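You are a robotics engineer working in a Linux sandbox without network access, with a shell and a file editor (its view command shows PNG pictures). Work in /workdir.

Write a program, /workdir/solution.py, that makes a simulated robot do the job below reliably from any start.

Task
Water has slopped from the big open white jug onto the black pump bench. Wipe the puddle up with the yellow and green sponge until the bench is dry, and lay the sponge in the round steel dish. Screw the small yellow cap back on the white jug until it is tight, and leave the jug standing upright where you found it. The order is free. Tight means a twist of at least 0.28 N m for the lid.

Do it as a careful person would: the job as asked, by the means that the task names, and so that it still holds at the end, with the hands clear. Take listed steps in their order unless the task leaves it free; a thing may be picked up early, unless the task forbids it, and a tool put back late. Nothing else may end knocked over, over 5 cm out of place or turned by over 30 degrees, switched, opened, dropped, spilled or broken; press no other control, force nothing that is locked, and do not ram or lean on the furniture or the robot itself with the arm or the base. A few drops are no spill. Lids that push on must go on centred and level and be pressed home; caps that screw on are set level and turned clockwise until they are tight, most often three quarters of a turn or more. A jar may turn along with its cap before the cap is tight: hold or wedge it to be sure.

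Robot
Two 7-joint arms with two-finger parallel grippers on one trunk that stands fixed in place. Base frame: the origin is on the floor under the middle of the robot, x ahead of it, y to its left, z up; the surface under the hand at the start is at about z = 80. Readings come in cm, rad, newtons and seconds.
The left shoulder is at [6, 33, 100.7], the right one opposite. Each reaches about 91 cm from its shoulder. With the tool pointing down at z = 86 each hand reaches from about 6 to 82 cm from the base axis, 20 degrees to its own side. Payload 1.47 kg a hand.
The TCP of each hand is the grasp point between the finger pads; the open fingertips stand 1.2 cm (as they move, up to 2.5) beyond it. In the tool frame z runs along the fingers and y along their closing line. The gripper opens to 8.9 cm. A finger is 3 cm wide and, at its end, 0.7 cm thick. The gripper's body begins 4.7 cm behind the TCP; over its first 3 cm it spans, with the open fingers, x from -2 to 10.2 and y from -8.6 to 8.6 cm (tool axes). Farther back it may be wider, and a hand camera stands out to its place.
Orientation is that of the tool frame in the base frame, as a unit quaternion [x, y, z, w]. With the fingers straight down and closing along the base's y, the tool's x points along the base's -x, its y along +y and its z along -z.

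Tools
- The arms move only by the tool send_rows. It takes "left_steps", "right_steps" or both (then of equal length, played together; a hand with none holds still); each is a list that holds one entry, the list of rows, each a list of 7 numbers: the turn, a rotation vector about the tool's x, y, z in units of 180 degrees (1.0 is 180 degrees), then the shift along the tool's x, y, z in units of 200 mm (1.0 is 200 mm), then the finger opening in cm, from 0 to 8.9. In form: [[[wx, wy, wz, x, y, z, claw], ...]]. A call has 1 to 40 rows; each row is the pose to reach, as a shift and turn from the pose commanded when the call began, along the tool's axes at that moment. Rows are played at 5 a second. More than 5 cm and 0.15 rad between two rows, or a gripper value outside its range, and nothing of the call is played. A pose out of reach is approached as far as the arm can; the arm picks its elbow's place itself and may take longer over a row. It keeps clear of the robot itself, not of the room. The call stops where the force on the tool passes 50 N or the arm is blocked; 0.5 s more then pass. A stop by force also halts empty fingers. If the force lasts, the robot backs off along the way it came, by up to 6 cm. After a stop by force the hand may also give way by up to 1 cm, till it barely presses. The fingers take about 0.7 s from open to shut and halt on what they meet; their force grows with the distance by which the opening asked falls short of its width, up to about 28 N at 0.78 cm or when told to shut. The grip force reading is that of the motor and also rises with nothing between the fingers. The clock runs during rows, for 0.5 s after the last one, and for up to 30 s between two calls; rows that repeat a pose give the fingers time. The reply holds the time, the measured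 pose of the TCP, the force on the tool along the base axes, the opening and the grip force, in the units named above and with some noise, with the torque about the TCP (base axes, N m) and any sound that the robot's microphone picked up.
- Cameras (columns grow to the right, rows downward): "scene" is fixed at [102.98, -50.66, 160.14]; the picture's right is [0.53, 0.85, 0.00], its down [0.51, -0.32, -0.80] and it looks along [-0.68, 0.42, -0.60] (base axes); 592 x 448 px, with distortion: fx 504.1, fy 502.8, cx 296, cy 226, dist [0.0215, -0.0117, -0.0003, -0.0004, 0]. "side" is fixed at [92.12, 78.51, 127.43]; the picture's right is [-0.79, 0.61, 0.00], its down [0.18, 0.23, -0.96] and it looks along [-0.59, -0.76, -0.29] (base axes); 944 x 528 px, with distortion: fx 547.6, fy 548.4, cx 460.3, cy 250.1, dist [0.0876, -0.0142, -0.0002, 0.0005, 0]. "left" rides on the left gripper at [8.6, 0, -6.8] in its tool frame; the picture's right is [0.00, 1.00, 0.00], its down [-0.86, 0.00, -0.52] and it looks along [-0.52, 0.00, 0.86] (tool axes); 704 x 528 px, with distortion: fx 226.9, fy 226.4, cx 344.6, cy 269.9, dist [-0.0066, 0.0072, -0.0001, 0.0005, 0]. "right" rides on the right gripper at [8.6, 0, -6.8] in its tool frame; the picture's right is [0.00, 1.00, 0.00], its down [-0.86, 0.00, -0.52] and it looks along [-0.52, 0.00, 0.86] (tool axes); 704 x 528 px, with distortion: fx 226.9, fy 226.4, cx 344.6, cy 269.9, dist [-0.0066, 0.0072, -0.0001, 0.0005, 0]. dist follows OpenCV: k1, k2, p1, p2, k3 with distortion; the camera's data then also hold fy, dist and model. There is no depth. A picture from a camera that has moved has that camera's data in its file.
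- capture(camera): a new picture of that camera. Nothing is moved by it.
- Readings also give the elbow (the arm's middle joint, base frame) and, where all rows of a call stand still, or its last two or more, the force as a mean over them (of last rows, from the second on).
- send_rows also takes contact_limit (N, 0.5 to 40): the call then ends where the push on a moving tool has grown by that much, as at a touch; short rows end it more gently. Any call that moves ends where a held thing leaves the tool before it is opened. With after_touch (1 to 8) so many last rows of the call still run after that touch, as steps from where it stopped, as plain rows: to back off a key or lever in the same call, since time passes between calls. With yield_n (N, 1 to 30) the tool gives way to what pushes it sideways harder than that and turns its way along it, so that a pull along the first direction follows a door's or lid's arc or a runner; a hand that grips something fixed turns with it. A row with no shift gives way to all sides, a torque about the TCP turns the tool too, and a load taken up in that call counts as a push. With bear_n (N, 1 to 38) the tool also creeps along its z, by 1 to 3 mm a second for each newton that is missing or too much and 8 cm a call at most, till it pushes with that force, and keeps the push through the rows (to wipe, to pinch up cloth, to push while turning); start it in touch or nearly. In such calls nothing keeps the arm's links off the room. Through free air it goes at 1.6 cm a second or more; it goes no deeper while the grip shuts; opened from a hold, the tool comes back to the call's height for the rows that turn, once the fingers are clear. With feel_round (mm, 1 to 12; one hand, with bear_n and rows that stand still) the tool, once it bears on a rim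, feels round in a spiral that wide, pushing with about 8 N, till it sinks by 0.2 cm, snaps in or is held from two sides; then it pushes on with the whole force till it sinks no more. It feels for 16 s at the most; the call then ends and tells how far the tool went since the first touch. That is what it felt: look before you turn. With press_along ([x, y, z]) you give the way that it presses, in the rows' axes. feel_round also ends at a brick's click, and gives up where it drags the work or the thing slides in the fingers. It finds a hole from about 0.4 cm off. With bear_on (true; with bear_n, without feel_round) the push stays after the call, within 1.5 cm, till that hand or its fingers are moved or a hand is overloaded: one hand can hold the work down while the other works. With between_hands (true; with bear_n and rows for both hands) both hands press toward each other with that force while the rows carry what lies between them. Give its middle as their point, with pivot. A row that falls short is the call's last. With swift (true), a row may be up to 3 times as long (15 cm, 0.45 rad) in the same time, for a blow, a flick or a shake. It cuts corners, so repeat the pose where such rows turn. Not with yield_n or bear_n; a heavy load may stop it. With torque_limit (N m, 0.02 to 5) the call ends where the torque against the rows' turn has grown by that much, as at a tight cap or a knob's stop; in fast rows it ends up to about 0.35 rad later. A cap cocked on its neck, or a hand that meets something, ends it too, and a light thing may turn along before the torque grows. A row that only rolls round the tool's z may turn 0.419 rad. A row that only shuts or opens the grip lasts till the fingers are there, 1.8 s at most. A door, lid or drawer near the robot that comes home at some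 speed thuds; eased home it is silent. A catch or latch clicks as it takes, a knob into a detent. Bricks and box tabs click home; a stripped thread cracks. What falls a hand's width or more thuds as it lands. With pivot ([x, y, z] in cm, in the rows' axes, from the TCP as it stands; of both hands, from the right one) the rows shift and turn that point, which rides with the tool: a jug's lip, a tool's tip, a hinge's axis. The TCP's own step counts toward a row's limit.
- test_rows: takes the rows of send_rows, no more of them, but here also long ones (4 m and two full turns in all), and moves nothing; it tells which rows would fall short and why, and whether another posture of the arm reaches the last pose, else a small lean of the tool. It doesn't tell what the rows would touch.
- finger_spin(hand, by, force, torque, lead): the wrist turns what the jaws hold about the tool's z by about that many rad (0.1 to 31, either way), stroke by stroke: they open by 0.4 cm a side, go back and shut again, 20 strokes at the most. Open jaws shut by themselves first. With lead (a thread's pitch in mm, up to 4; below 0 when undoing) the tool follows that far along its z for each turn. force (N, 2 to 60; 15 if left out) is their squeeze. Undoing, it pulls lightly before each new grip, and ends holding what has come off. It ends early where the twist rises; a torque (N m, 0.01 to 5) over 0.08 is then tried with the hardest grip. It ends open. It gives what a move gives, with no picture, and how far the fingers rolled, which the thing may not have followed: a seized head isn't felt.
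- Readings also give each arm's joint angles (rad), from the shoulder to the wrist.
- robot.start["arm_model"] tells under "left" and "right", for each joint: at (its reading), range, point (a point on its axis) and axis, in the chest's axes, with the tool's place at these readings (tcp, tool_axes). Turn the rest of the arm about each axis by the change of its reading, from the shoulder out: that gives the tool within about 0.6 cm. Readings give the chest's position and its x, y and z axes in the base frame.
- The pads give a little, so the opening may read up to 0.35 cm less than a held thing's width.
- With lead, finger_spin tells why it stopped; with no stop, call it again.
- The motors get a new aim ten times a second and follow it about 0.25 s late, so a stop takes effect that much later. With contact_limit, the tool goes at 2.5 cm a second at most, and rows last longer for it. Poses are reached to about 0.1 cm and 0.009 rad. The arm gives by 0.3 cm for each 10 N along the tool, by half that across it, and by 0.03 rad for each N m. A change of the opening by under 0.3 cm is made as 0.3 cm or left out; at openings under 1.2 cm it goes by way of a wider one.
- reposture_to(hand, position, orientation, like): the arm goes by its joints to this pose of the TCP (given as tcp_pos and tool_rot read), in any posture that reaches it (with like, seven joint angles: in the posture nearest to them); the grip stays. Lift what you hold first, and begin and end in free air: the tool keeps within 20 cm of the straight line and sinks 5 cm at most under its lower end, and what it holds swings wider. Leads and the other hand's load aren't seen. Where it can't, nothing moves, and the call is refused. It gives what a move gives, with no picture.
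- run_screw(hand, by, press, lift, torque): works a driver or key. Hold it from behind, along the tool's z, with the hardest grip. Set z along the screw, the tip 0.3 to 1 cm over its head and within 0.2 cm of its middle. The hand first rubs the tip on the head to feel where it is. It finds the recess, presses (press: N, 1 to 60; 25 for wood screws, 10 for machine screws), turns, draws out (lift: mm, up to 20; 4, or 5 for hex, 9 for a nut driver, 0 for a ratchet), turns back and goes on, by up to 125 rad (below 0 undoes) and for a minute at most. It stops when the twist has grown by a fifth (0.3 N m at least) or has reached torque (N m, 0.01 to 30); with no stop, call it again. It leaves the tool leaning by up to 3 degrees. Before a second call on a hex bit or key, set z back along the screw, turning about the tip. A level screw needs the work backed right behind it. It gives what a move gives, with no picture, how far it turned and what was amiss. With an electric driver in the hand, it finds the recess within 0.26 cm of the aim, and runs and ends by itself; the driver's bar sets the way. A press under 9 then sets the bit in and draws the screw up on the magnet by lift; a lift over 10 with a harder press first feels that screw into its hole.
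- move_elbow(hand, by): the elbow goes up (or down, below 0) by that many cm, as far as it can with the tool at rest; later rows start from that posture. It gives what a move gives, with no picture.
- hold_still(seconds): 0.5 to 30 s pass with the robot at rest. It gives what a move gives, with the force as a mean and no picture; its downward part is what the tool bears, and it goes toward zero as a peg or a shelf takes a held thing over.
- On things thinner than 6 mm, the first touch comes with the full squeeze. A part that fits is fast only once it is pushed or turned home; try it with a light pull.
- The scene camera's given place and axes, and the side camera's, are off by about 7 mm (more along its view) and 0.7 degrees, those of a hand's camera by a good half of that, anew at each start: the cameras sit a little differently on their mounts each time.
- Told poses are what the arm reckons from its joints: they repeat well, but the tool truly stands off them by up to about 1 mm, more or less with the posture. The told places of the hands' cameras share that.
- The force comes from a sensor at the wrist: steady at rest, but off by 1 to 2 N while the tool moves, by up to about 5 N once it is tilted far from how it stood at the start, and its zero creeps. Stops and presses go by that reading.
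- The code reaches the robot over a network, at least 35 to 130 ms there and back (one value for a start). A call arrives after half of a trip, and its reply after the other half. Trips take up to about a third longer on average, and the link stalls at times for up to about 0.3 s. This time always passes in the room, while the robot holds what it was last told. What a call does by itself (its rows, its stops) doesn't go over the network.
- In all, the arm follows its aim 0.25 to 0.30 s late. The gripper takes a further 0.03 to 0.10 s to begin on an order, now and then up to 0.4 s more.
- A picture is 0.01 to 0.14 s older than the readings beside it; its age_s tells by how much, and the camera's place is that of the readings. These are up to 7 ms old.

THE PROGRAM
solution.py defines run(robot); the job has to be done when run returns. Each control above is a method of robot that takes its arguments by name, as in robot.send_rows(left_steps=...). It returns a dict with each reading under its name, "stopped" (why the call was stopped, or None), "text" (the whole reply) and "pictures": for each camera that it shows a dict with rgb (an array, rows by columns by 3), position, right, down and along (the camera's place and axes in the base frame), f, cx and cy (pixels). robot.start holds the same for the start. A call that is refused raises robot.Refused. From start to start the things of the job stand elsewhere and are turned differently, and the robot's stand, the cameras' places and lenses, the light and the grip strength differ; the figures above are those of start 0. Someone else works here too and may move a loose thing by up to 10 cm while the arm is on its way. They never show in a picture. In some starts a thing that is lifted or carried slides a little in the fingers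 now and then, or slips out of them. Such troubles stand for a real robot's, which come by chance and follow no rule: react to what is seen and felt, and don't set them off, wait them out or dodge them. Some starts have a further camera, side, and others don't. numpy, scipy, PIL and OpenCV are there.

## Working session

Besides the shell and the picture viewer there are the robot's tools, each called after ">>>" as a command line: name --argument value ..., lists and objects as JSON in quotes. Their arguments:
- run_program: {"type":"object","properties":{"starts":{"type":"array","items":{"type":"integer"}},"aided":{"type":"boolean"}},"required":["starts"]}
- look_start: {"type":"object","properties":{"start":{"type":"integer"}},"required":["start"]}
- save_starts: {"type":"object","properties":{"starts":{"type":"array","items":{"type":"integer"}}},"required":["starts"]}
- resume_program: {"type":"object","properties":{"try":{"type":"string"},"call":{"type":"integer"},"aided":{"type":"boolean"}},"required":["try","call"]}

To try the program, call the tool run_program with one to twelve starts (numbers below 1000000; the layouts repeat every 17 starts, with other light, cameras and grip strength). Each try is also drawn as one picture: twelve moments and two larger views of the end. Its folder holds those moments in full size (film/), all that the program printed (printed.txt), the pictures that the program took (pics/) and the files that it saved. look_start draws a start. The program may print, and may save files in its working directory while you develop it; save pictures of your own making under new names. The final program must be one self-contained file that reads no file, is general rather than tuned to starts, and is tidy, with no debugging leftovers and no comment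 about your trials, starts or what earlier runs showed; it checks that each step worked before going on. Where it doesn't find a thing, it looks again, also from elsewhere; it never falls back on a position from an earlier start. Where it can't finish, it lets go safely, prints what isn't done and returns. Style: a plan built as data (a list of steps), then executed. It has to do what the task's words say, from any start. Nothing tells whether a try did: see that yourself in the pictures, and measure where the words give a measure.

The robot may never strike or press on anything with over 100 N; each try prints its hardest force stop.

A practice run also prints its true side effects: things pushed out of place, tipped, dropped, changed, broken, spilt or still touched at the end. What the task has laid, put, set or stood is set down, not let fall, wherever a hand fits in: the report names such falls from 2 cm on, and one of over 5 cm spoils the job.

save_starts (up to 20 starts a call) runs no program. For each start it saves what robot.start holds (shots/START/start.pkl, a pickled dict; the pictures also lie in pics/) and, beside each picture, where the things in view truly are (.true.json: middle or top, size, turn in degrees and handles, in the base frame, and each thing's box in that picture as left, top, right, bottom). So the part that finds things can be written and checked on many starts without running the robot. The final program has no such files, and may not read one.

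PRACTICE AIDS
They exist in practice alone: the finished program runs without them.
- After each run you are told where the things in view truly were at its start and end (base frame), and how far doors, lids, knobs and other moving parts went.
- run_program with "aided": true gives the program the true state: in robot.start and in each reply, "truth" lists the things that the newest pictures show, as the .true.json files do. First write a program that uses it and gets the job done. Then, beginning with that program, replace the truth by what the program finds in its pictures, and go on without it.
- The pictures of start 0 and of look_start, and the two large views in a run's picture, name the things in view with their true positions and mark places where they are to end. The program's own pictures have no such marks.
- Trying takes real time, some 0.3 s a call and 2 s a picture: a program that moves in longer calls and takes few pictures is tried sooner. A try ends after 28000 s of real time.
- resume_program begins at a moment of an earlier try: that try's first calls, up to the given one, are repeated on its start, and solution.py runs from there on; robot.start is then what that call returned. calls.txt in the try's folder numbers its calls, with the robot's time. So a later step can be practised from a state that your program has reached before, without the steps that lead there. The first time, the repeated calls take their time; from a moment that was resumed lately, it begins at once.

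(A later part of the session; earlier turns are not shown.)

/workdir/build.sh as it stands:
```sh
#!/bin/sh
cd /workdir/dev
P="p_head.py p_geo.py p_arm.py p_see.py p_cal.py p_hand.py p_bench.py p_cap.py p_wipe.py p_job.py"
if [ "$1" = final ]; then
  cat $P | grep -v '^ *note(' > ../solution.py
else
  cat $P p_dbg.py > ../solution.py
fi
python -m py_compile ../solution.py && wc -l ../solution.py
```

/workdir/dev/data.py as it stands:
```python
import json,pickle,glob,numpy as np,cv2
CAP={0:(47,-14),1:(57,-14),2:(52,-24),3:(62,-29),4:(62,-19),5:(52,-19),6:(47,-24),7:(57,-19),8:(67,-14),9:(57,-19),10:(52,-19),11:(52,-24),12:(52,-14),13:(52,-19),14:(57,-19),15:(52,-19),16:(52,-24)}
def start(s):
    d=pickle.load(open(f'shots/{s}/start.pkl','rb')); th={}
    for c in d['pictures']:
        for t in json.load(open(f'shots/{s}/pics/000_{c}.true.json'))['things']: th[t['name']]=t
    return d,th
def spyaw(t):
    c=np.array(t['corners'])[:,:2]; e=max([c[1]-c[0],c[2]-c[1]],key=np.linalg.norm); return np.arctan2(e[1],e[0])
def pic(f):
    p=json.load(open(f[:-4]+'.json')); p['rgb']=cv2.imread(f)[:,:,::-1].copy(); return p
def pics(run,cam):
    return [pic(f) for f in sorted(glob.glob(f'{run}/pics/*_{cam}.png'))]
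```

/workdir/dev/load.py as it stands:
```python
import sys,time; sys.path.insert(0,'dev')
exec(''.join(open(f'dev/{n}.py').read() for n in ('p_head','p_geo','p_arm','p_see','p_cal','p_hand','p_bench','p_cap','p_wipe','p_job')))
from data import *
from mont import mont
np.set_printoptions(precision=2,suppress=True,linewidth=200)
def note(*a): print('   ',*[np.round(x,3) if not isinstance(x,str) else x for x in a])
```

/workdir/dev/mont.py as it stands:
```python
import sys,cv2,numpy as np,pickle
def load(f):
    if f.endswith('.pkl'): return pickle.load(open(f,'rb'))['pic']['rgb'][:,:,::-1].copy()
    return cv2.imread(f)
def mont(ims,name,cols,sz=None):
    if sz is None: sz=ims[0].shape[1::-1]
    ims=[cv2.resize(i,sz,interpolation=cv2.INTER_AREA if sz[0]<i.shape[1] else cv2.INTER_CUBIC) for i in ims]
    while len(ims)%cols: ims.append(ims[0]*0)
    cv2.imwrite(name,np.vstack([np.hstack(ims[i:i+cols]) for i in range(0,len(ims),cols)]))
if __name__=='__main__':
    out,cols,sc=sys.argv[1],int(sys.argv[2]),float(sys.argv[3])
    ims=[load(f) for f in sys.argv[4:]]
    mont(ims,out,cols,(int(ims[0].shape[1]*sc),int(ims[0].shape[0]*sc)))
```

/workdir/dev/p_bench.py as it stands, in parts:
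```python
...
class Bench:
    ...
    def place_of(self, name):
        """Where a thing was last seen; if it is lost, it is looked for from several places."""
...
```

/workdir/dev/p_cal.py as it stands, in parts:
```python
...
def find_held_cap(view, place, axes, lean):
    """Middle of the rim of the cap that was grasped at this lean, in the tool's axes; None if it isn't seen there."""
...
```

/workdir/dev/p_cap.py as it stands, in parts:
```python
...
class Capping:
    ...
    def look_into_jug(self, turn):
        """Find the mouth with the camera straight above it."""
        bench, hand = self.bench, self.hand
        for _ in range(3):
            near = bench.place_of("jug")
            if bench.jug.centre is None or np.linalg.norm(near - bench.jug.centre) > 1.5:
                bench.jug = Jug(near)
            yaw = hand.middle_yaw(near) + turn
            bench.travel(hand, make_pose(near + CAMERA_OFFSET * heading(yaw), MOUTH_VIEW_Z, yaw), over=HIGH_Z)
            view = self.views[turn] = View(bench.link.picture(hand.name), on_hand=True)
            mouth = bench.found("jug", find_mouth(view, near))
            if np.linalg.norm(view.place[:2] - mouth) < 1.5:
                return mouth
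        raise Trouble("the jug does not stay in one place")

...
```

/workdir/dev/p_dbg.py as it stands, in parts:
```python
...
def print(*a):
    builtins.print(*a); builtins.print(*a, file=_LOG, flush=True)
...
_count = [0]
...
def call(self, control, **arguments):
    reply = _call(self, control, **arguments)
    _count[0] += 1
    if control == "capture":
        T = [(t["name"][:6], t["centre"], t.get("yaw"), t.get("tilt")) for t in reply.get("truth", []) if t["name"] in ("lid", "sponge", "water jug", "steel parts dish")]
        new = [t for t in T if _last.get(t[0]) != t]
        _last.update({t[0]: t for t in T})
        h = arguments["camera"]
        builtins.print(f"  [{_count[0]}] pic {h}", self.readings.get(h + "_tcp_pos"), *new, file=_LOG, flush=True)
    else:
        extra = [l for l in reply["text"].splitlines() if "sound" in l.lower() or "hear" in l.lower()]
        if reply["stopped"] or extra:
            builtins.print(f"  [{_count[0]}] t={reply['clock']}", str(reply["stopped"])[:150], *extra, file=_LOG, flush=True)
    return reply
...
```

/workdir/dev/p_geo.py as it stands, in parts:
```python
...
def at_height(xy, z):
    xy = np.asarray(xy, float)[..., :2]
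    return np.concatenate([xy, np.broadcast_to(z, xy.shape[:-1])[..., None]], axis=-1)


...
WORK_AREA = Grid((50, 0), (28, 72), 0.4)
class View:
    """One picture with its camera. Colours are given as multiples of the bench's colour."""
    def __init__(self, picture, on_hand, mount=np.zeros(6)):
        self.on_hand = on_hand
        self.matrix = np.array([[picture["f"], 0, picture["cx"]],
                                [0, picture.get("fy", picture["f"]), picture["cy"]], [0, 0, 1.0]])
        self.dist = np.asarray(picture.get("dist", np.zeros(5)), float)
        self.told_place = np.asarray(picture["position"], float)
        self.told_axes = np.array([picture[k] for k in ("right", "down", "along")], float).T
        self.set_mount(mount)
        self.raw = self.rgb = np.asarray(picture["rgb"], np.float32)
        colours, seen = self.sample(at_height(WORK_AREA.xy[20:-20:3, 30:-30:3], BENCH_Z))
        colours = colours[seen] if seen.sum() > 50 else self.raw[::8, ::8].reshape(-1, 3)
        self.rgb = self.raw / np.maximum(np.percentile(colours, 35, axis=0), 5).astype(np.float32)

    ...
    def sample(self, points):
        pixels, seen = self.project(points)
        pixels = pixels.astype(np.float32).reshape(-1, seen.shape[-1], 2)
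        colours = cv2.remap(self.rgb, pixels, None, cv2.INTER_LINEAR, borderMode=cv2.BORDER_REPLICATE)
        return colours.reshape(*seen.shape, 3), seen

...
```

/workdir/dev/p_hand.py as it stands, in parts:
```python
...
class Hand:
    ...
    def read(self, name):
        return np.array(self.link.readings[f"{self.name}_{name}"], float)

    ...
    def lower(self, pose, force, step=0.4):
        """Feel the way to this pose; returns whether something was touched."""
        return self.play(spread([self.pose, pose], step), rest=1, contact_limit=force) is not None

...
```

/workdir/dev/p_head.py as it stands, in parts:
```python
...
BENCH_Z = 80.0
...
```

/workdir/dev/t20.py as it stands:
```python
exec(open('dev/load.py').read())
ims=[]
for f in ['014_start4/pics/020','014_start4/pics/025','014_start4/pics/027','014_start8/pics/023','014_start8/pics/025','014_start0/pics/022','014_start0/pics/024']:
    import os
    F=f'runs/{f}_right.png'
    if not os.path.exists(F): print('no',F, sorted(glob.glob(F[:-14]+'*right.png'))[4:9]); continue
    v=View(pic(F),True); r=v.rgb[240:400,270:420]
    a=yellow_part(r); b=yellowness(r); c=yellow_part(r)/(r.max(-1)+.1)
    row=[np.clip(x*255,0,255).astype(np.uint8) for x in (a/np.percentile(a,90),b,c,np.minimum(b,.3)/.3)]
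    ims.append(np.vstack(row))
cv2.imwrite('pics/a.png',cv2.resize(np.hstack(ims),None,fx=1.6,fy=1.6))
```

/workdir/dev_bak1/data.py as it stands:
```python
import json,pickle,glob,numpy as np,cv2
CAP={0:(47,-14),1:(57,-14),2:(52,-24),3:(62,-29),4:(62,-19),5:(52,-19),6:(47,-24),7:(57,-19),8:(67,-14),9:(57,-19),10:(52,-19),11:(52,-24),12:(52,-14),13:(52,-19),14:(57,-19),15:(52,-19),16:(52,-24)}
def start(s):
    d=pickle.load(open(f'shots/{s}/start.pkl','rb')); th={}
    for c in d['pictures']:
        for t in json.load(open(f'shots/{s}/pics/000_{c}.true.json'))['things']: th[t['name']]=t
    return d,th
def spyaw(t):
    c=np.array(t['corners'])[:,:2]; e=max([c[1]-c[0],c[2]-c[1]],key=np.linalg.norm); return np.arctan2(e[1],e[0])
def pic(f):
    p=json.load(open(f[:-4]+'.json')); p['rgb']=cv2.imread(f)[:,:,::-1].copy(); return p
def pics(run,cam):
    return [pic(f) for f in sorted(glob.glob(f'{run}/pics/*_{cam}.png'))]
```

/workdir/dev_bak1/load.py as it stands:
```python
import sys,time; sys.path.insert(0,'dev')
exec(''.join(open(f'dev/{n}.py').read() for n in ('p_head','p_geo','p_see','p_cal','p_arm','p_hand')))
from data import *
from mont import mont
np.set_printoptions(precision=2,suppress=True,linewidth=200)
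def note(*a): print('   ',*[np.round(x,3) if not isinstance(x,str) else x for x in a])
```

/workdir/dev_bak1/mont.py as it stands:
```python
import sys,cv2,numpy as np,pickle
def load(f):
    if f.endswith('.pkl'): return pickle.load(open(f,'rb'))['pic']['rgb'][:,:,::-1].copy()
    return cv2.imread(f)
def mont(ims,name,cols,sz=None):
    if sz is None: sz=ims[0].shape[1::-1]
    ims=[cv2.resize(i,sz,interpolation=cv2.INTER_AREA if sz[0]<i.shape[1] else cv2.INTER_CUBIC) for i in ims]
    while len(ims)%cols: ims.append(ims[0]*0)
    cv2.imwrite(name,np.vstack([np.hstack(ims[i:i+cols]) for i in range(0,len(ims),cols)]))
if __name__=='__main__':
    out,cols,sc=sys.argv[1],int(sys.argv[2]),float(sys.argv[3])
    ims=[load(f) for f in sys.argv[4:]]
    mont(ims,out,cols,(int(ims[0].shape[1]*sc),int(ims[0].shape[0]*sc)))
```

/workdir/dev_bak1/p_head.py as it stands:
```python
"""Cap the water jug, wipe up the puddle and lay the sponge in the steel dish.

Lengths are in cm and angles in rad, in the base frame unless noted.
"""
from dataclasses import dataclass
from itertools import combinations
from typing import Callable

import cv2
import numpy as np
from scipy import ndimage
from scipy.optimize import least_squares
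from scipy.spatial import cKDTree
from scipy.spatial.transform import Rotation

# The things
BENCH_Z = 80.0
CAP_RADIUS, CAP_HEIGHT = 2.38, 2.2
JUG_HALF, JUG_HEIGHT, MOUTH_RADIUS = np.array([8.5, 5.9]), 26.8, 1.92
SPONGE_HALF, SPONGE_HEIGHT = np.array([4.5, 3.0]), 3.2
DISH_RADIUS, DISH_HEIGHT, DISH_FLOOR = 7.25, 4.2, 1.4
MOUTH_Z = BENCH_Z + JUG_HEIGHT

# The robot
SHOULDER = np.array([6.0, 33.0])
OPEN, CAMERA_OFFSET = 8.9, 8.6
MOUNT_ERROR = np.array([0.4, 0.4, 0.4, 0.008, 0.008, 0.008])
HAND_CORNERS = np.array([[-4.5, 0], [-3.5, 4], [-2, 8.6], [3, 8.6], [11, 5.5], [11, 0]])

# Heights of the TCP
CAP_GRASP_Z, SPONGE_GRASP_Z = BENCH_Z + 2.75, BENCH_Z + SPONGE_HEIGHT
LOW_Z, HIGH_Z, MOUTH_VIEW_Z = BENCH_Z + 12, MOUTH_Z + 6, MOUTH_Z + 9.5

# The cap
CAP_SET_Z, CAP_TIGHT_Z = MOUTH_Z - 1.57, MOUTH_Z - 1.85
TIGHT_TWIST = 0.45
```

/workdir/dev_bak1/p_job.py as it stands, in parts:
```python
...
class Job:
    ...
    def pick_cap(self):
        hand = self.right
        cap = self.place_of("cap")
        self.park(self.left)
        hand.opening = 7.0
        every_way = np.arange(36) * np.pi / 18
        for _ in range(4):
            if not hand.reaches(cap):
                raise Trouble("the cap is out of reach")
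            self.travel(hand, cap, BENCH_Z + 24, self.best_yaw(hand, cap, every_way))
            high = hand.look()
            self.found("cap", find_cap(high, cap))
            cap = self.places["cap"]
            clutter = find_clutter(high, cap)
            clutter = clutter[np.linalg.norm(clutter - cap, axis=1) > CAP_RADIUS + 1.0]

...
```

View /workdir/pics/a.png

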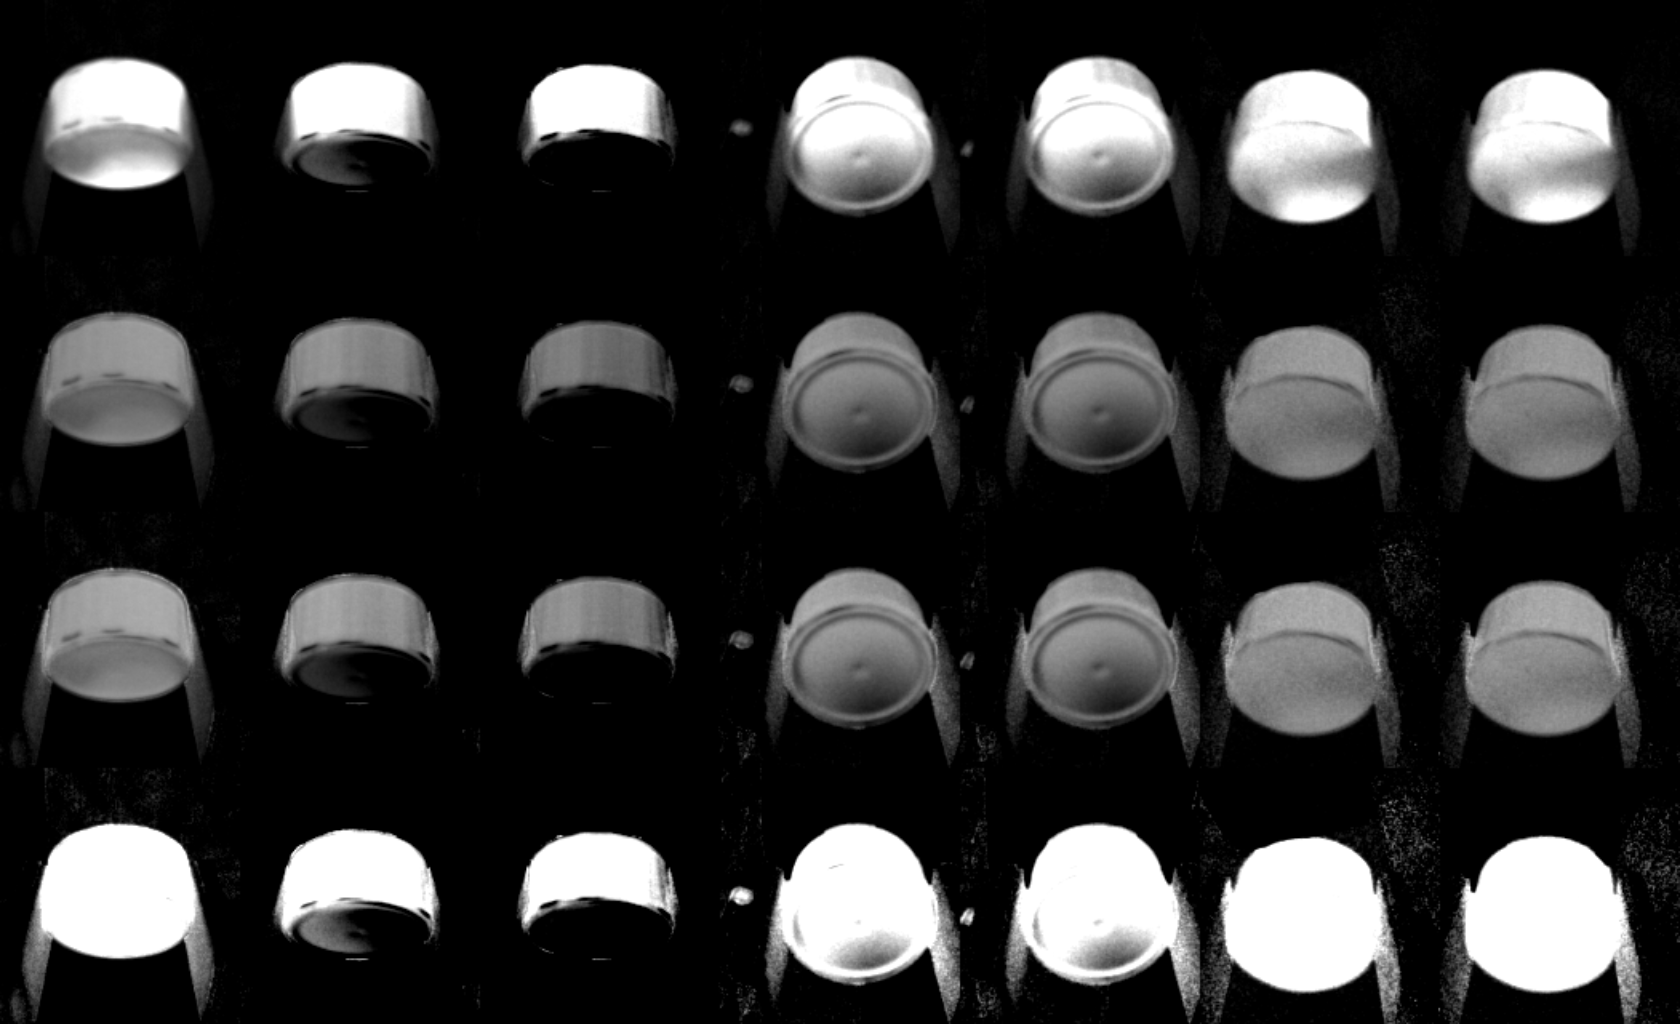

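```bash
cd /workdir; cat > dev/t21.py <<'E'
exec(open('dev/load.py').read())
for run in ('014_start4','014_start8','014_start0'):
  for cam in ('right','left'):
    print(run,cam)
    for f in sorted(glob.glob(f'runs/{run}/pics/*_{cam}.png'))[:11]:
        v=View(pic(f),True); v.rgb=v.raw
        c,seen=v.sample(at_height(WORK_AREA.xy[20:-20:3, 30:-30:3], BENCH_Z)); c=c[seen]
        k=c[c.min(1)>0.45*c.max(1)]
        print('  ',f[-13:-10],len(c),np.percentile(c,35,axis=0),len(k),np.percentile(k,35,axis=0), np.percentile(v.raw[500:,300:400].reshape(-1,3),50,axis=0))
E
python dev/t21.py
```

```text
014_start4 right
   000 3394 [40.8  38.33 33.61] 3369 [40.76 38.29 33.65] [170. 168. 164.]
   004 1285 [53.69 50.37 44.97] 1266 [53.56 50.2  44.81] [131. 129. 123.]
   007 1644 [57.82 54.7  48.49] 1626 [57.63 54.5  48.42] [201. 198. 189.]
   010 1482 [46.58 43.51 38.38] 1454 [46.42 43.39 38.48] [132. 130. 124.]
   012 585 [42.48 39.96 34.08] 547 [41.82 39.04 33.83] [137. 135. 129.]
   020 1280 [51.15 47.85 41.68] 1244 [50.64 47.63 42.19] [131. 129. 123.]
   023 1634 [53.88 51.91 39.64] 1420 [51.34 48.34 42.47] [182. 179. 171.]
   025 2040 [61.14 57.4  37.92] 1604 [55.45 52.   46.46] [129. 125. 115.]
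   027 1823 [84.27 80.3  40.92] 1478 [65.35 62.89 57.2 ] [123. 119. 110.]
   031 1642 [55.28 53.25 40.6 ] 1428 [52.31 49.17 43.65] [186. 183. 175.]
   033 2048 [62.91 58.85 39.05] 1604 [56.5  53.18 47.44] [132. 127. 118.]
014_start4 left
   /00 3434 [43.43 42.34 37.67] 3413 [43.27 42.22 37.78] [170. 174. 172.]
   /07 2746 [48.08 46.95 42.14] 2722 [48.01 46.84 42.19] [156. 159. 157.]
   /07 1193 [41.28 40.22 35.89] 1180 [41.13 40.11 35.96] [150. 153. 148.]
   /08 1269 [42.5  41.15 36.68] 1259 [42.44 41.08 36.79] [181. 185. 180.]
   /08 634 [36.78 35.86 31.04] 610 [36.26 35.58 30.97] [144. 148. 146.]
   /09 700 [39.66 40.   35.26] 671 [39.44 39.62 35.07] [150. 155. 152.]
   /09 700 [41.55 41.57 37.  ] 673 [41.26 41.14 36.75] [155. 160. 157.]
   /09 557 [40.63 39.95 35.2 ] 536 [40.38 39.79 35.34] [117. 119. 116.]
   /10 999 [36.66 35.61 31.73] 956 [36.28 35.49 31.68] [129. 132. 129.]
   /10 999 [40.16 39.36 34.97] 956 [39.96 39.01 34.88] [139. 142. 138.]
   /11 1190 [42.67 42.39 37.93] 1157 [42.24 42.16 37.59] [135. 135. 129.]
014_start8 right
   000 3418 [41.14 34.44 27.85] 3314 [41.65 34.92 28.36] [153. 140. 133.]
   004 1262 [65.95 57.62 48.88] 1258 [65.9  57.6  48.93] [142. 129. 118.]
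   007 1646 [62.51 55.96 45.53] 1614 [62.38 55.23 46.26] [192. 173. 158.]
   010 1341 [51.96 45.8  37.69] 1313 [52.   46.74 38.74] [119. 109. 100.]
   013 371 [45.23 37.54 30.7 ] 348 [44.08 36.93 30.14] [210. 191. 177.]
   020 1637 [59.94 55.36 36.62] 1409 [55.57 49.21 41.03] [177. 160. 145.]
   023 1536 [57.29 48.87 37.63] 1375 [53.97 46.07 37.95] [199. 180. 164.]
   025 1402 [53.86 45.98 36.2 ] 1276 [51.63 43.6  36.37] [187. 169. 154.]
   034 1914 [54.64 46.44 38.31] 1826 [53.84 45.57 37.97] [152. 139. 130.]
   036 1910 [56.47 48.44 39.27] 1816 [55.29 46.94 38.96] [156. 143. 134.]
   066 1671 [59.39 51.97 40.57] 1568 [56.71 49.21 41.07] [150. 133. 118.]
014_start8 left
   /00 3409 [40.81 37.38 31.84] 3356 [40.95 37.51 32.13] [148. 145. 144.]
   /07 2218 [43.   38.91 33.41] 2210 [43.01 38.93 33.5 ] [140. 135. 131.]
   /07 1042 [40.33 36.56 31.38] 1038 [40.34 36.58 31.39] [141. 137. 131.]
   /07 755 [36.64 32.78 27.96] 751 [36.54 32.75 27.95] [95. 90. 85.]
   /08 871 [32.37 29.09 24.81] 868 [32.37 29.08 24.81] [106. 103.  99.]
   /08 528 [35.88 32.37 27.88] 524 [35.81 32.35 27.82] [126. 121. 114.]
   /09 614 [39.04 35.79 30.73] 601 [38.89 35.59 30.58] [135. 130. 122.]
   /09 614 [39.   35.73 30.92] 601 [38.85 35.56 30.71] [135. 130. 123.]
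   /09 522 [31.07 28.25 24.04] 514 [30.94 28.19 23.94] [100.  97.  94.]
   /10 768 [30.81 27.83 23.37] 754 [30.76 27.74 23.35] [106.5 103.  100. ]
   /10 768 [35.48 31.95 27.38] 756 [35.38 31.91 27.3 ] [118.  114.  110.5]
014_start0 right
   000 3434 [42.51 41.51 38.  ] 3395 [42.38 41.49 38.04] [149. 152. 146.]
   004 865 [45.24 44.58 40.94] 863 [45.22 44.54 40.94] [180. 185. 183.]
   007 1674 [45.02 44.02 39.78] 1650 [44.86 43.85 39.81] [152. 153. 148.]
   010 1232 [38.85 37.98 34.61] 1210 [38.83 38.   34.63] [121. 125. 121.]
   012 590 [36.14 35.5  32.01] 580 [36.12 35.48 32.16] [101. 102.  98.]
   020 892 [42.29 41.53 38.43] 890 [42.28 41.51 38.46] [164. 168. 167.]
   022 1151 [40.94 40.63 36.92] 1149 [40.93 40.61 36.92] [164. 168. 167.]
   024 1103 [43.6  42.35 38.8 ] 1101 [43.6  42.34 38.81] [167. 171. 169.]
   033 1465 [42.59 41.93 38.21] 1352 [41.54 40.98 37.58] [126. 129. 125.]
   036 1465 [39.68 39.   35.42] 1350 [38.59 38.05 34.52] [119. 122. 118.]
   067 1642 [40.09 38.94 35.24] 1537 [39.34 38.29 34.75] [123. 123. 116.]
014_start0 left
   /00 3434 [39.72 39.76 36.21] 3393 [39.59 39.81 36.3 ] [121. 124. 117.]
   /07 2840 [36.32 36.61 33.44] 2814 [36.37 36.85 33.61] [118. 123. 119.]
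   /07 1238 [34.99 35.28 32.32] 1235 [34.99 35.28 32.34] [135. 141. 135.]
   /07 1668 [36.95 37.08 34.1 ] 1668 [36.95 37.08 34.1 ] [132. 138. 134.]
   /07 437 [37.68 37.86 34.5 ] 436 [37.68 37.81 34.46] [160. 166. 165.]
   /08 509 [37.74 37.75 34.53] 505 [37.79 37.84 34.61] [162. 168. 166.]
   /08 509 [35.34 35.35 32.05] 505 [35.37 35.39 32.1 ] [153. 159. 157.]
   /08 537 [35.16 36.29 33.15] 530 [35.11 36.27 33.07] [86. 90. 87.]
   /10 1448 [37.12 38.53 35.22] 1429 [37.09 38.52 35.29] [ 97. 102.  97.]
   /10 1449 [34.26 35.62 32.53] 1433 [34.24 35.59 32.5 ] [91. 95. 91.]
   /10 1416 [33.4  35.94 32.81] 1372 [33.32 36.17 32.84] [110. 113. 107.]
```

```bash
cd /workdir; sed -n 19,30p runs/014_start8/calls.txt; python - <<'E'
def sub(f,a,b):
    s=open(f).read(); assert a in s,(f,a); open(f,'w').write(s.replace(a,b))
sub('dev/p_geo.py','''        colours = colours[seen] if seen.sum() > 50 else self.raw[::8, ::8].reshape(-1, 3)''','''        seen &= colours.min(axis=-1) > 0.45 * colours.max(axis=-1)
        colours = colours[seen] if seen.sum() > 50 else self.raw[::8, ::8].reshape(-1, 3)''')
s=open('dev/p_dbg.py').read()
s=s.replace('''        builtins.print(f"  [{_count[0]}] pic {h}", self.readings.get(h + "_tcp_pos"), *new, file=_LOG, flush=True)''','''        inh = []
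        if h in ("left", "right"):
            p = np.array(self.readings[h + "_tcp_pos"]); A = Rotation.from_quat(self.readings[h + "_tool_rot"]).as_matrix()
            for t in T:
                if t[0] in ("lid", "sponge") and np.linalg.norm(p - t[1]) < 4:
                    inh = ["INHAND", np.round((t[1] - p) @ A, 2).tolist(), t[3]]
                    new = [n for n in new if n is not t]
        builtins.print(f"  [{_count[0]}] pic {h}", self.readings.get(h + "_tcp_pos"), *new, *inh, file=_LOG, flush=True)''')
s=s.replace('''if "sound" in l.lower() or "hear" in l.lower()]''','''if "sound" in l.lower() or "hear" in l.lower() or "feel_round" in arguments and not l.startswith(("left", "right", "chest", "clock"))]''')
s=s.replace('str(reply["stopped"])[:150]','str(reply["stopped"]).split(";")[0][:150]')
open('dev/p_dbg.py','w').write(s)
E
python dev/t20.py; cat > dev/t22.py <<'E'
exec(open('dev/load.py').read())
def tool_of(p):
    # tool pose from the told camera pose
    Rc=np.array([p['right'],p['down'],p['along']]).T
    C=np.array([[0,1,0],[-0.857,0,-0.515],[-0.515,0,0.857]]).T
    A=Rc@C.T; return np.array(p['position'])-A@[8.6,0,-6.8],A
for run,lean,m,ns in (('014_start4',-.25,[0.081,0.193,-0.345,0,-0.001,0.005],(20,23,25,27,31,33,35,39,41,43,47,49)),('014_start8',.15,[-0.614,0.067,-0.155,-0.002,0.005,0.001],(20,23,25)),('014_start0',0,[0.508,-0.074,-0.044,0.009,0.003,-0.002],(20,22,24))):
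    for n in ns:
        p=pic(f'runs/{run}/pics/{n:03d}_right.png'); v=View(p,True,np.array(m)); pl,A=tool_of(p)
        print(run,n,end=''); find_held_cap(v,pl,A,lean)
E
python dev/t22.py
```

```text
19 38.0 s capture
20 39.2 s send_rows
21 40.8 s send_rows
22 58.8 s send_rows
23 60.8 s send_rows
24 62.2 s send_rows
25 69.6 s send_rows
26 69.7 s capture
27 70.9 s send_rows
28 71.0 s capture
29 72.4 s send_rows
30 74.4 s send_rows
014_start4 20    held [-0.28 -0.01  0.04] [-0.24 -0.01  0.  ] 0.218
014_start4 23    held [-0.43 -0.03  0.05] [-0.4  -0.03  0.  ] 0.375
014_start4 25    held [-0.37 -0.01 -0.09] [-0.44 -0.01  0.  ] 0.455
014_start4 27    held [-0.39 -0.02 -0.05] [-0.43 -0.02  0.  ] 0.527
014_start4 31    held [-0.44 -0.03  0.05] [-0.39 -0.03  0.  ] 0.366
014_start4 33    held [-0.36 -0.01 -0.09] [-0.44 -0.01  0.  ] 0.508
014_start4 35    held [-0.38 -0.02 -0.06] [-0.43 -0.02  0.  ] 0.504
014_start4 39    held [-0.44 -0.03  0.05] [-0.39 -0.03  0.  ] 0.415
014_start4 41    held [-0.38 -0.01 -0.06] [-0.43 -0.01  0.  ] 0.439
014_start4 43    held [-0.58 -0.01  0.04] [-0.54 -0.01  0.  ] 0.756
014_start4 47    held [-0.63 -0.03  0.16] [-0.53 -0.03  0.04] 0.593
014_start4 49    held [-0.53 -0.02 -0.03] [-0.55 -0.02  0.  ] 0.781
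014_start8 20    held [-0.01  0.02 -0.04] [-0.04  0.02  0.  ] 0.224
014_start8 23    held [-0.03  0.04 -0.03] [-0.06  0.04  0.  ] 0.229
014_start8 25    held [ 0.02  0.03 -0.1 ] [-0.07  0.04  0.  ] 0.209
014_start0 20    held [-0.18  0.03  0.1 ] [-0.09  0.04  0.  ] 0.155
014_start0 22    held [-0.17  0.04  0.09] [-0.09  0.04  0.  ] 0.172
014_start0 24    held [-0.18  0.04  0.09] [-0.09  0.04  0.  ] 0.099
```

```bash
cd /workdir; sed -i 's/if np.linalg.norm(view.place\[:2\] - mouth) < 1.5:/if np.linalg.norm(view.place[:2] - mouth) < 0.7:/; s/        for _ in range(3):\n            near/XX/' dev/p_cap.py; python - <<'E'
def sub(f,a,b):
    s=open(f).read(); assert a in s,(f,a); open(f,'w').write(s.replace(a,b))
sub('dev/p_cap.py','''        for _ in range(3):
            near = bench.place_of("jug")''','''        for _ in range(4):
            near = bench.place_of("jug")''')
sub('dev/p_cap.py','''            near = bench.place_of("jug")
            if bench''','''            near = self.mouths.get(turn, bench.place_of("jug"))
            if bench''') if False else None
E
./build.sh
```

```text
1309 ../solution.py
```

>>> run_program --starts '[1,4,5,6,13,16,19,20,21,24,26,27]' --aided true

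```text
start 1: the program ran to its end; ended at 155 s after 95 calls; force stops 0; side effects: none; picture: runs/015_start1/film.png
truly, at the start (base frame, cm): sponge middle [42.3, -4.6, 81.6]; steel parts dish middle [54.4, 29.1, 82.1], turned 110.0 degrees; water jug middle [47.0, -31.3, 93.4], turned -166.0 degrees
truly, at the end (base frame, cm): sponge middle [54.8, 29.2, 83.0]; steel parts dish middle [54.4, 29.1, 82.1], turned 110.0 degrees; water jug middle [47.0, -31.3, 93.4], turned -166.0 degrees; lid middle [47.0, -31.3, 106.1], turned 166.0 degrees
truly, parts that move: pump outlet clamp screw turns from 0 (shut) to 720 (open) degrees: 630 at the start, 630 to 630 on the way, 630 at the end; gauge coupler first cam lever turns from 0 (shut) to 125 (open) degrees: 0 at the start, 0 to 0 on the way, 0 at the end; gauge coupler second cam lever turns from 0 (shut) to 125 (open) degrees: 0 at the start, 0 to 0 on the way, 0 at the end; test valve lever turns from 0 (shut) to 90 (open) degrees: 0 at the start, 0 to 0 on the way, 0 at the end; spare clamp screw turns from 0 (shut) to 720 (open) degrees: 0 at the start, 0 to 0 on the way, 0 at the end; spare clamp screw turns from 0 (shut) to 720 (open) degrees: 0 at the start, 0 to 0 on the way, 0 at the end; dust cap second cam lever turns from 0 (shut) to 125 (open) degrees: -0 at the start, -0 to -0 on the way, -0 at the end; gauge needle turns from 0 (shut) to 270 (open) degrees: 0 at the start, 0 to 0 on the way, 0 at the end
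The jug is capped, the bench dry and the sponge in the dish.

start 4: the program ran to its end; ended at 278 s after 162 calls; force stops 0; side effects: none; picture: runs/015_start4/film.png
truly, at the start (base frame, cm): sponge middle [53.3, -14.2, 81.6]; steel parts dish middle [55.4, 41.7, 82.1], turned 131.0 degrees; water jug middle [51.7, -30.0, 93.4], turned -10.0 degrees
truly, at the end (base frame, cm): sponge middle [53.3, -14.2, 81.6]; steel parts dish middle [55.4, 41.7, 82.1], turned 131.0 degrees; water jug middle [51.7, -30.0, 93.4], turned -10.0 degrees; lid middle [51.7, -30.0, 106.1], turned -167.0 degrees
truly, parts that move: pump outlet clamp screw turns from 0 (shut) to 720 (open) degrees: 630 at the start, 630 to 630 on the way, 630 at the end; gauge coupler first cam lever turns from 0 (shut) to 125 (open) degrees: 0 at the start, 0 to 0 on the way, 0 at the end; test valve lever turns from 0 (shut) to 90 (open) degrees: 0 at the start, 0 to 0 on the way, 0 at the end; gauge coupler second cam lever turns from 0 (shut) to 125 (open) degrees: 0 at the start, 0 to 0 on the way, 0 at the end; spare clamp screw turns from 0 (shut) to 720 (open) degrees: 0 at the start, 0 to 0 on the way, 0 at the end; dust cap second cam lever turns from 0 (shut) to 125 (open) degrees: -0 at the start, -0 to -0 on the way, -0 at the end; dust cap first cam lever turns from 0 (shut) to 125 (open) degrees: -0 at the start, -0 to -0 on the way, -0 at the end; gauge needle turns from 0 (shut) to 270 (open) degrees: 0 at the start, 0 to 0 on the way, 0 at the end
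Trouble while trying to lay the sponge in the dish: the dish is not to be seen where it was.
Trouble while trying to lay the sponge in the dish: the dish is not to be seen where it was.
Trouble while trying to lay the sponge in the dish: the dish is not to be seen where it was.
Trouble while trying to lay the sponge in the dish: the dish is not to be seen where it was.
Trouble while trying to lay the sponge in the dish: the dish is not to be seen where it was.
Trouble while trying to lay the sponge in the dish: the dish is not to be seen where it was.
Not done: lay the sponge in the dish.

start 5: the program ran to its end; ended at 207 s after 111 calls; force stops 0; side effects: none; picture: runs/015_start5/film.png
truly, at the start (base frame, cm): sponge middle [51.8, -8.2, 81.6]; steel parts dish middle [47.2, 36.3, 82.1], turned 143.0 degrees; water jug middle [45.0, -51.0, 93.4], turned 161.0 degrees
truly, at the end (base frame, cm): sponge middle [47.5, 36.5, 83.0]; steel parts dish middle [47.2, 36.3, 82.1], turned 143.0 degrees; water jug middle [45.0, -51.0, 93.4], turned 160.0 degrees; lid middle [45.0, -51.0, 106.1], turned -170.0 degrees
truly, parts that move: pump outlet clamp screw turns from 0 (shut) to 720 (open) degrees: 630 at the start, 630 to 630 on the way, 630 at the end; gauge coupler first cam lever turns from 0 (shut) to 125 (open) degrees: 0 at the start, 0 to 0 on the way, 0 at the end; gauge coupler second cam lever turns from 0 (shut) to 125 (open) degrees: 0 at the start, 0 to 0 on the way, 0 at the end; test valve lever turns from 0 (shut) to 90 (open) degrees: 0 at the start, 0 to 0 on the way, 0 at the end; spare clamp screw turns from 0 (shut) to 720 (open) degrees: 0 at the start, 0 to 0 on the way, 0 at the end; dust cap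 second cam lever turns from 0 (shut) to 125 (open) degrees: -0 at the start, -0 to -0 on the way, -0 at the end; dust cap first cam lever turns from 0 (shut) to 125 (open) degrees: -0 at the start, -0 to -0 on the way, -0 at the end; gauge needle turns from 0 (shut) to 270 (open) degrees: 0 at the start, 0 to 0 on the way, 0 at the end
Trouble while trying to set the cap on the neck: the right hand did not reach [ 41.5 -58.8 116.3]: stopped in row 10 (right hand): the held thing left the tool; the commanded pose is now the measured one.
The jug is capped, the bench dry and the sponge in the dish.

start 6: the program ran to its end; ended at 157 s after 92 calls; force stops 0; side effects: none; picture: runs/015_start6/film.png
truly, at the start (base frame, cm): sponge middle [32.1, -17.9, 81.6]; steel parts dish middle [49.0, 28.9, 82.1], turned -40.0 degrees; water jug middle [42.0, -39.3, 93.4], turned 117.0 degrees; test valve lever middle [56.6, -3.5, 84.5], turned to 0.0 degrees (shut 0.0, open 90.0); battery plug middle [63.5, 23.7, 89.3], turned 90.0 degrees; dust cap second cam lever middle [54.9, 9.8, 81.8], turned to -0.0 degrees (shut 0.0, open 125.0); dust cap middle [57.5, 10.1, 81.8], turned -10.0 degrees; dust cap first cam lever middle [59.9, 8.9, 81.8], turned to -0.0 degrees (shut 0.0, open 125.0); battery lead middle [69.4, 34.3, 98.7]; gauge coupler middle [58.2, -6.0, 82.7], turned -177.0 degrees
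truly, at the end (base frame, cm): sponge middle [49.3, 28.9, 83.0]; steel parts dish middle [49.0, 28.9, 82.1], turned -40.0 degrees; water jug middle [42.0, -39.3, 93.4], turned 117.0 degrees; lid middle [42.0, -39.3, 106.1], turned 169.0 degrees
truly, parts that move: test valve lever turns from 0 (shut) to 90 (open) degrees: 0 at the start, 0 to 0 on the way, 0 at the end; dust cap second cam lever turns from 0 (shut) to 125 (open) degrees: -0 at the start, -0 to -0 on the way, -0 at the end; dust cap first cam lever turns from 0 (shut) to 125 (open) degrees: -0 at the start, -0 to -0 on the way, -0 at the end; pump outlet clamp screw turns from 0 (shut) to 720 (open) degrees: 630 at the start, 630 to 630 on the way, 630 at the end; gauge coupler first cam lever turns from 0 (shut) to 125 (open) degrees: 0 at the start, 0 to 0 on the way, 0 at the end; gauge coupler second cam lever turns from 0 (shut) to 125 (open) degrees: 0 at the start, 0 to 0 on the way, 0 at the end; spare clamp screw turns from 0 (shut) to 720 (open) degrees: 0 at the start, 0 to 0 on the way, 0 at the end; spare clamp screw turns from 0 (shut) to 720 (open) degrees: 0 at the start, 0 to 0 on the way, 0 at the end
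The jug is capped, the bench dry and the sponge in the dish.

start 13: the program ran to its end; ended at 163 s after 93 calls; force stops 0; side effects: none; picture: runs/015_start13/film.png
truly, at the start (base frame, cm): sponge middle [42.6, -7.2, 81.6]; steel parts dish middle [48.0, 26.1, 82.1], turned 61.0 degrees; water jug middle [44.7, -35.2, 93.4], turned -154.0 degrees
truly, at the end (base frame, cm): sponge middle [48.2, 26.2, 83.0]; steel parts dish middle [48.0, 26.1, 82.1], turned 61.0 degrees; water jug middle [45.0, -35.4, 93.4], turned -159.0 degrees; lid middle [45.0, -35.4, 106.1], turned 176.0 degrees
truly, parts that move: pump outlet clamp screw turns from 0 (shut) to 720 (open) degrees: 630 at the start, 630 to 630 on the way, 630 at the end; gauge coupler first cam lever turns from 0 (shut) to 125 (open) degrees: 0 at the start, 0 to 0 on the way, 0 at the end; gauge coupler second cam lever turns from 0 (shut) to 125 (open) degrees: 0 at the start, 0 to 0 on the way, 0 at the end; test valve lever turns from 0 (shut) to 90 (open) degrees: 0 at the start, 0 to 0 on the way, 0 at the end; spare clamp screw turns from 0 (shut) to 720 (open) degrees: 0 at the start, 0 to 0 on the way, 0 at the end; spare clamp screw turns from 0 (shut) to 720 (open) degrees: 0 at the start, 0 to 0 on the way, 0 at the end; dust cap second cam lever turns from 0 (shut) to 125 (open) degrees: -0 at the start, -0 to -0 on the way, -0 at the end; gauge needle turns from 0 (shut) to 270 (open) degrees: 0 at the start, 0 to 0 on the way, 0 at the end
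The jug is capped, the bench dry and the sponge in the dish.

start 16: the program ran to its end; ended at 160 s after 94 calls; force stops 0; side effects: none; picture: runs/015_start16/film.png
truly, at the start (base frame, cm): sponge middle [37.2, -14.1, 81.6]; steel parts dish middle [48.8, 21.5, 82.1], turned 117.0 degrees; water jug middle [41.6, -38.8, 93.4], turned 101.0 degrees; test valve lever middle [61.6, -3.5, 84.5], turned to 0.0 degrees (shut 0.0, open 90.0); dust cap second cam lever middle [59.9, 9.8, 81.8], turned to -0.0 degrees (shut 0.0, open 125.0); gauge coupler middle [63.2, -6.0, 82.7], turned -177.0 degrees
truly, at the end (base frame, cm): sponge middle [49.1, 21.4, 83.0]; steel parts dish middle [48.8, 21.5, 82.1], turned 117.0 degrees; water jug middle [41.6, -38.8, 93.4], turned 101.0 degrees; lid middle [41.6, -38.8, 106.1], turned 169.0 degrees
truly, parts that move: test valve lever turns from 0 (shut) to 90 (open) degrees: 0 at the start, 0 to 0 on the way, 0 at the end; dust cap second cam lever turns from 0 (shut) to 125 (open) degrees: -0 at the start, -0 to -0 on the way, -0 at the end; gauge coupler first cam lever turns from 0 (shut) to 125 (open) degrees: 0 at the start, 0 to 0 on the way, 0 at the end; gauge coupler second cam lever turns from 0 (shut) to 125 (open) degrees: 0 at the start, 0 to 0 on the way, 0 at the end; pump outlet clamp screw turns from 0 (shut) to 720 (open) degrees: 630 at the start, 630 to 630 on the way, 630 at the end; dust cap first cam lever turns from 0 (shut) to 125 (open) degrees: -0 at the start, -0 to -0 on the way, -0 at the end; gauge needle turns from 0 (shut) to 270 (open) degrees: 0 at the start, 0 to 0 on the way, 0 at the end; spare clamp screw turns from 0 (shut) to 720 (open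) degrees: 0 at the start, 0 to 0 on the way, 0 at the end
The jug is capped, the bench dry and the sponge in the dish.

start 19: the program ran to its end; ended at 164 s after 93 calls; force stops 0; side effects: none; picture: runs/015_start19/film.png
truly, at the start (base frame, cm): sponge middle [43.0, -18.6, 81.6]; steel parts dish middle [53.1, 29.5, 82.1], turned -129.0 degrees; water jug middle [43.7, -45.7, 93.4], turned 52.0 degrees; test valve lever middle [61.6, -3.5, 84.5], turned to 0.0 degrees (shut 0.0, open 90.0); dust cap second cam lever middle [59.9, 9.8, 81.8], turned to -0.0 degrees (shut 0.0, open 125.0); gauge coupler middle [63.2, -6.0, 82.7], turned -177.0 degrees
truly, at the end (base frame, cm): sponge middle [53.3, 29.5, 83.0]; steel parts dish middle [53.1, 29.5, 82.1], turned -129.0 degrees; water jug middle [43.7, -45.6, 93.4], turned 51.0 degrees; lid middle [43.7, -45.6, 106.1], turned 166.0 degrees
truly, parts that move: test valve lever turns from 0 (shut) to 90 (open) degrees: 0 at the start, 0 to 0 on the way, 0 at the end; dust cap second cam lever turns from 0 (shut) to 125 (open) degrees: -0 at the start, -0 to -0 on the way, -0 at the end; pump outlet clamp screw turns from 0 (shut) to 720 (open) degrees: 630 at the start, 630 to 630 on the way, 630 at the end; gauge coupler first cam lever turns from 0 (shut) to 125 (open) degrees: 0 at the start, 0 to 0 on the way, 0 at the end; gauge coupler second cam lever turns from 0 (shut) to 125 (open) degrees: 0 at the start, 0 to 0 on the way, 0 at the end; dust cap first cam lever turns from 0 (shut) to 125 (open) degrees: -0 at the start, -0 to -0 on the way, -0 at the end; gauge needle turns from 0 (shut) to 270 (open) degrees: 0 at the start, 0 to 0 on the way, 0 at the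 end; spare clamp screw turns from 0 (shut) to 720 (open) degrees: 0 at the start, 0 to 0 on the way, 0 at the end
The jug is capped, the bench dry and the sponge in the dish.

start 20: the program ran to its end; ended at 266 s after 160 calls; force stops 0; side effects: none; picture: runs/015_start20/film.png
truly, at the start (base frame, cm): sponge middle [53.1, -15.5, 81.6]; steel parts dish middle [54.8, 43.7, 82.1], turned -81.0 degrees; water jug middle [51.3, -43.4, 93.4], turned -39.0 degrees
truly, at the end (base frame, cm): sponge middle [55.1, 43.8, 83.0]; steel parts dish middle [54.8, 43.7, 82.1], turned -81.0 degrees; water jug middle [51.3, -43.4, 93.4], turned -40.0 degrees; lid middle [51.3, -43.4, 106.1], turned 176.0 degrees
truly, parts that move: gauge coupler first cam lever turns from 0 (shut) to 125 (open) degrees: 0 at the start, 0 to 0 on the way, 0 at the end; gauge coupler second cam lever turns from 0 (shut) to 125 (open) degrees: 0 at the start, 0 to 0 on the way, 0 at the end; test valve lever turns from 0 (shut) to 90 (open) degrees: 0 at the start, 0 to 0 on the way, 0 at the end; spare clamp screw turns from 0 (shut) to 720 (open) degrees: 0 at the start, 0 to 0 on the way, 0 at the end; spare clamp screw turns from 0 (shut) to 720 (open) degrees: 0 at the start, 0 to 0 on the way, 0 at the end; pump outlet clamp screw turns from 0 (shut) to 720 (open) degrees: 630 at the start, 630 to 630 on the way, 630 at the end; dust cap second cam lever turns from 0 (shut) to 125 (open) degrees: -0 at the start, -0 to -0 on the way, -0 at the end; dust cap first cam lever turns from 0 (shut) to 125 (open) degrees: -0 at the start, -0 to -0 on the way, -0 at the end
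Trouble while trying to wipe the bench dry: the left hand has no clear way past the jug.
Trouble while trying to wipe the bench dry: the left hand has no clear way past the jug.
Trouble while trying to wipe the bench dry: the left hand has no clear way past the jug.
Trouble while trying to wipe the bench dry: the left hand has no clear way past the jug.
Trouble while trying to wipe the bench dry: the left hand has no clear way past the jug.
Trouble while trying to wipe the bench dry: the left hand has no clear way past the jug.
Not done: wipe the bench dry.

start 21: the program ran to its end; ended at 159 s after 90 calls; force stops 0; side effects: none; picture: runs/015_start21/film.png
truly, at the start (base frame, cm): sponge middle [53.3, -14.2, 81.6]; steel parts dish middle [55.4, 41.7, 82.1], turned 131.0 degrees; water jug middle [51.7, -30.0, 93.4], turned -10.0 degrees
truly, at the end (base frame, cm): sponge middle [55.5, 41.9, 83.0]; steel parts dish middle [55.4, 41.7, 82.1], turned 131.0 degrees; water jug middle [51.7, -30.0, 93.4], turned -10.0 degrees; lid middle [51.7, -30.0, 106.1], turned -147.0 degrees
truly, parts that move: pump outlet clamp screw turns from 0 (shut) to 720 (open) degrees: 630 at the start, 630 to 630 on the way, 630 at the end; gauge coupler first cam lever turns from 0 (shut) to 125 (open) degrees: 0 at the start, 0 to 0 on the way, 0 at the end; test valve lever turns from 0 (shut) to 90 (open) degrees: 0 at the start, 0 to 0 on the way, 0 at the end; gauge coupler second cam lever turns from 0 (shut) to 125 (open) degrees: 0 at the start, 0 to 0 on the way, 0 at the end; spare clamp screw turns from 0 (shut) to 720 (open) degrees: 0 at the start, 0 to 0 on the way, 0 at the end; spare clamp screw turns from 0 (shut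) to 720 (open) degrees: 0 at the start, 0 to 0 on the way, 0 at the end; dust cap second cam lever turns from 0 (shut) to 125 (open) degrees: -0 at the start, -0 to -0 on the way, -0 at the end; dust cap first cam lever turns from 0 (shut) to 125 (open) degrees: -0 at the start, -0 to -0 on the way, -0 at the end
The jug is capped, the bench dry and the sponge in the dish.

start 24: the program ran to its end; ended at 159 s after 91 calls; force stops 0; side effects: none; picture: runs/015_start24/film.png
truly, at the start (base frame, cm): sponge middle [56.1, -6.0, 81.6]; steel parts dish middle [60.2, 32.1, 82.1], turned -38.0 degrees; water jug middle [47.0, -44.3, 93.4], turned 132.0 degrees
truly, at the end (base frame, cm): sponge middle [60.5, 32.3, 83.0]; steel parts dish middle [60.2, 32.1, 82.1], turned -38.0 degrees; water jug middle [47.1, -44.2, 93.4], turned 131.0 degrees; lid middle [47.1, -44.2, 106.1], turned 155.0 degrees
truly, parts that move: pump outlet clamp screw turns from 0 (shut) to 720 (open) degrees: 630 at the start, 630 to 630 on the way, 630 at the end; gauge coupler first cam lever turns from 0 (shut) to 125 (open) degrees: 0 at the start, 0 to 0 on the way, 0 at the end; gauge coupler second cam lever turns from 0 (shut) to 125 (open) degrees: 0 at the start, 0 to 0 on the way, 0 at the end; test valve lever turns from 0 (shut) to 90 (open) degrees: 0 at the start, 0 to 0 on the way, 0 at the end; spare clamp screw turns from 0 (shut) to 720 (open) degrees: 0 at the start, 0 to 0 on the way, 0 at the end; dust cap second cam lever turns from 0 (shut) to 125 (open) degrees: -0 at the start, -0 to -0 on the way, -0 at the end; dust cap first cam lever turns from 0 (shut) to 125 (open) degrees: -0 at the start, -0 to -0 on the way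, -0 at the end; gauge needle turns from 0 (shut) to 270 (open) degrees: 0 at the start, 0 to 0 on the way, 0 at the end
The jug is capped, the bench dry and the sponge in the dish.

start 26: the program ran to its end; ended at 175 s after 98 calls; force stops 0; side effects: none; picture: runs/015_start26/film.png
truly, at the start (base frame, cm): sponge middle [58.4, -7.1, 81.6]; steel parts dish middle [45.1, 27.5, 82.1], turned 104.0 degrees; water jug middle [49.0, -49.6, 93.4], turned -152.0 degrees; test valve lever middle [66.6, 1.5, 84.5], turned to 0.0 degrees (shut 0.0, open 90.0)
truly, at the end (base frame, cm): sponge middle [45.5, 27.6, 83.0]; steel parts dish middle [45.1, 27.5, 82.1], turned 104.0 degrees; water jug middle [48.9, -49.5, 93.4], turned -152.0 degrees; lid middle [48.9, -49.5, 106.1], turned -36.0 degrees
truly, parts that move: test valve lever turns from 0 (shut) to 90 (open) degrees: 0 at the start, 0 to 0 on the way, 0 at the end; pump outlet clamp screw turns from 0 (shut) to 720 (open) degrees: 630 at the start, 630 to 630 on the way, 630 at the end; gauge coupler first cam lever turns from 0 (shut) to 125 (open) degrees: 0 at the start, 0 to 0 on the way, 0 at the end; gauge coupler second cam lever turns from 0 (shut) to 125 (open) degrees: 0 at the start, 0 to 0 on the way, 0 at the end; dust cap second cam lever turns from 0 (shut) to 125 (open) degrees: -0 at the start, -0 to -0 on the way, -0 at the end; dust cap first cam lever turns from 0 (shut) to 125 (open) degrees: -0 at the start, -0 to -0 on the way, -0 at the end; gauge needle turns from 0 (shut) to 270 (open) degrees: 0 at the start, 0 to 0 on the way, 0 at the end; spare clamp screw turns from 0 (shut) to 720 (open) degrees: 0 at the start, 0 to 0 on the way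, 0 at the end
The jug is capped, the bench dry and the sponge in the dish.

start 27: the program ran to its end; ended at 164 s after 95 calls; force stops 0; side effects: none; picture: runs/015_start27/film.png
truly, at the start (base frame, cm): sponge middle [51.4, -8.3, 81.6]; steel parts dish middle [42.2, 50.6, 82.1], turned -171.0 degrees; water jug middle [48.1, -50.6, 93.4], turned 25.0 degrees; test valve lever middle [61.6, 1.5, 84.5], turned to 0.0 degrees (shut 0.0, open 90.0)
truly, at the end (base frame, cm): sponge middle [42.3, 50.8, 83.0]; steel parts dish middle [42.2, 50.6, 82.1], turned -171.0 degrees; water jug middle [48.4, -50.5, 93.4], turned 21.0 degrees; lid middle [48.4, -50.5, 106.1], turned 140.0 degrees
truly, parts that move: test valve lever turns from 0 (shut) to 90 (open) degrees: 0 at the start, 0 to 0 on the way, 0 at the end; pump outlet clamp screw turns from 0 (shut) to 720 (open) degrees: 630 at the start, 630 to 630 on the way, 630 at the end; gauge coupler first cam lever turns from 0 (shut) to 125 (open) degrees: 0 at the start, 0 to 0 on the way, 0 at the end; gauge coupler second cam lever turns from 0 (shut) to 125 (open) degrees: 0 at the start, 0 to 0 on the way, 0 at the end; spare clamp screw turns from 0 (shut) to 720 (open) degrees: 0 at the start, 0 to 0 on the way, 0 at the end; dust cap second cam lever turns from 0 (shut) to 125 (open) degrees: -0 at the start, -0 to -0 on the way, -0 at the end; dust cap first cam lever turns from 0 (shut) to 125 (open) degrees: -0 at the start, -0 to -0 on the way, -0 at the end; gauge needle turns from 0 (shut) to 270 (open) degrees: 0 at the start, 0 to 0 on the way, 0 at the end
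The jug is capped, the bench dry and the sponge in the dish.
```

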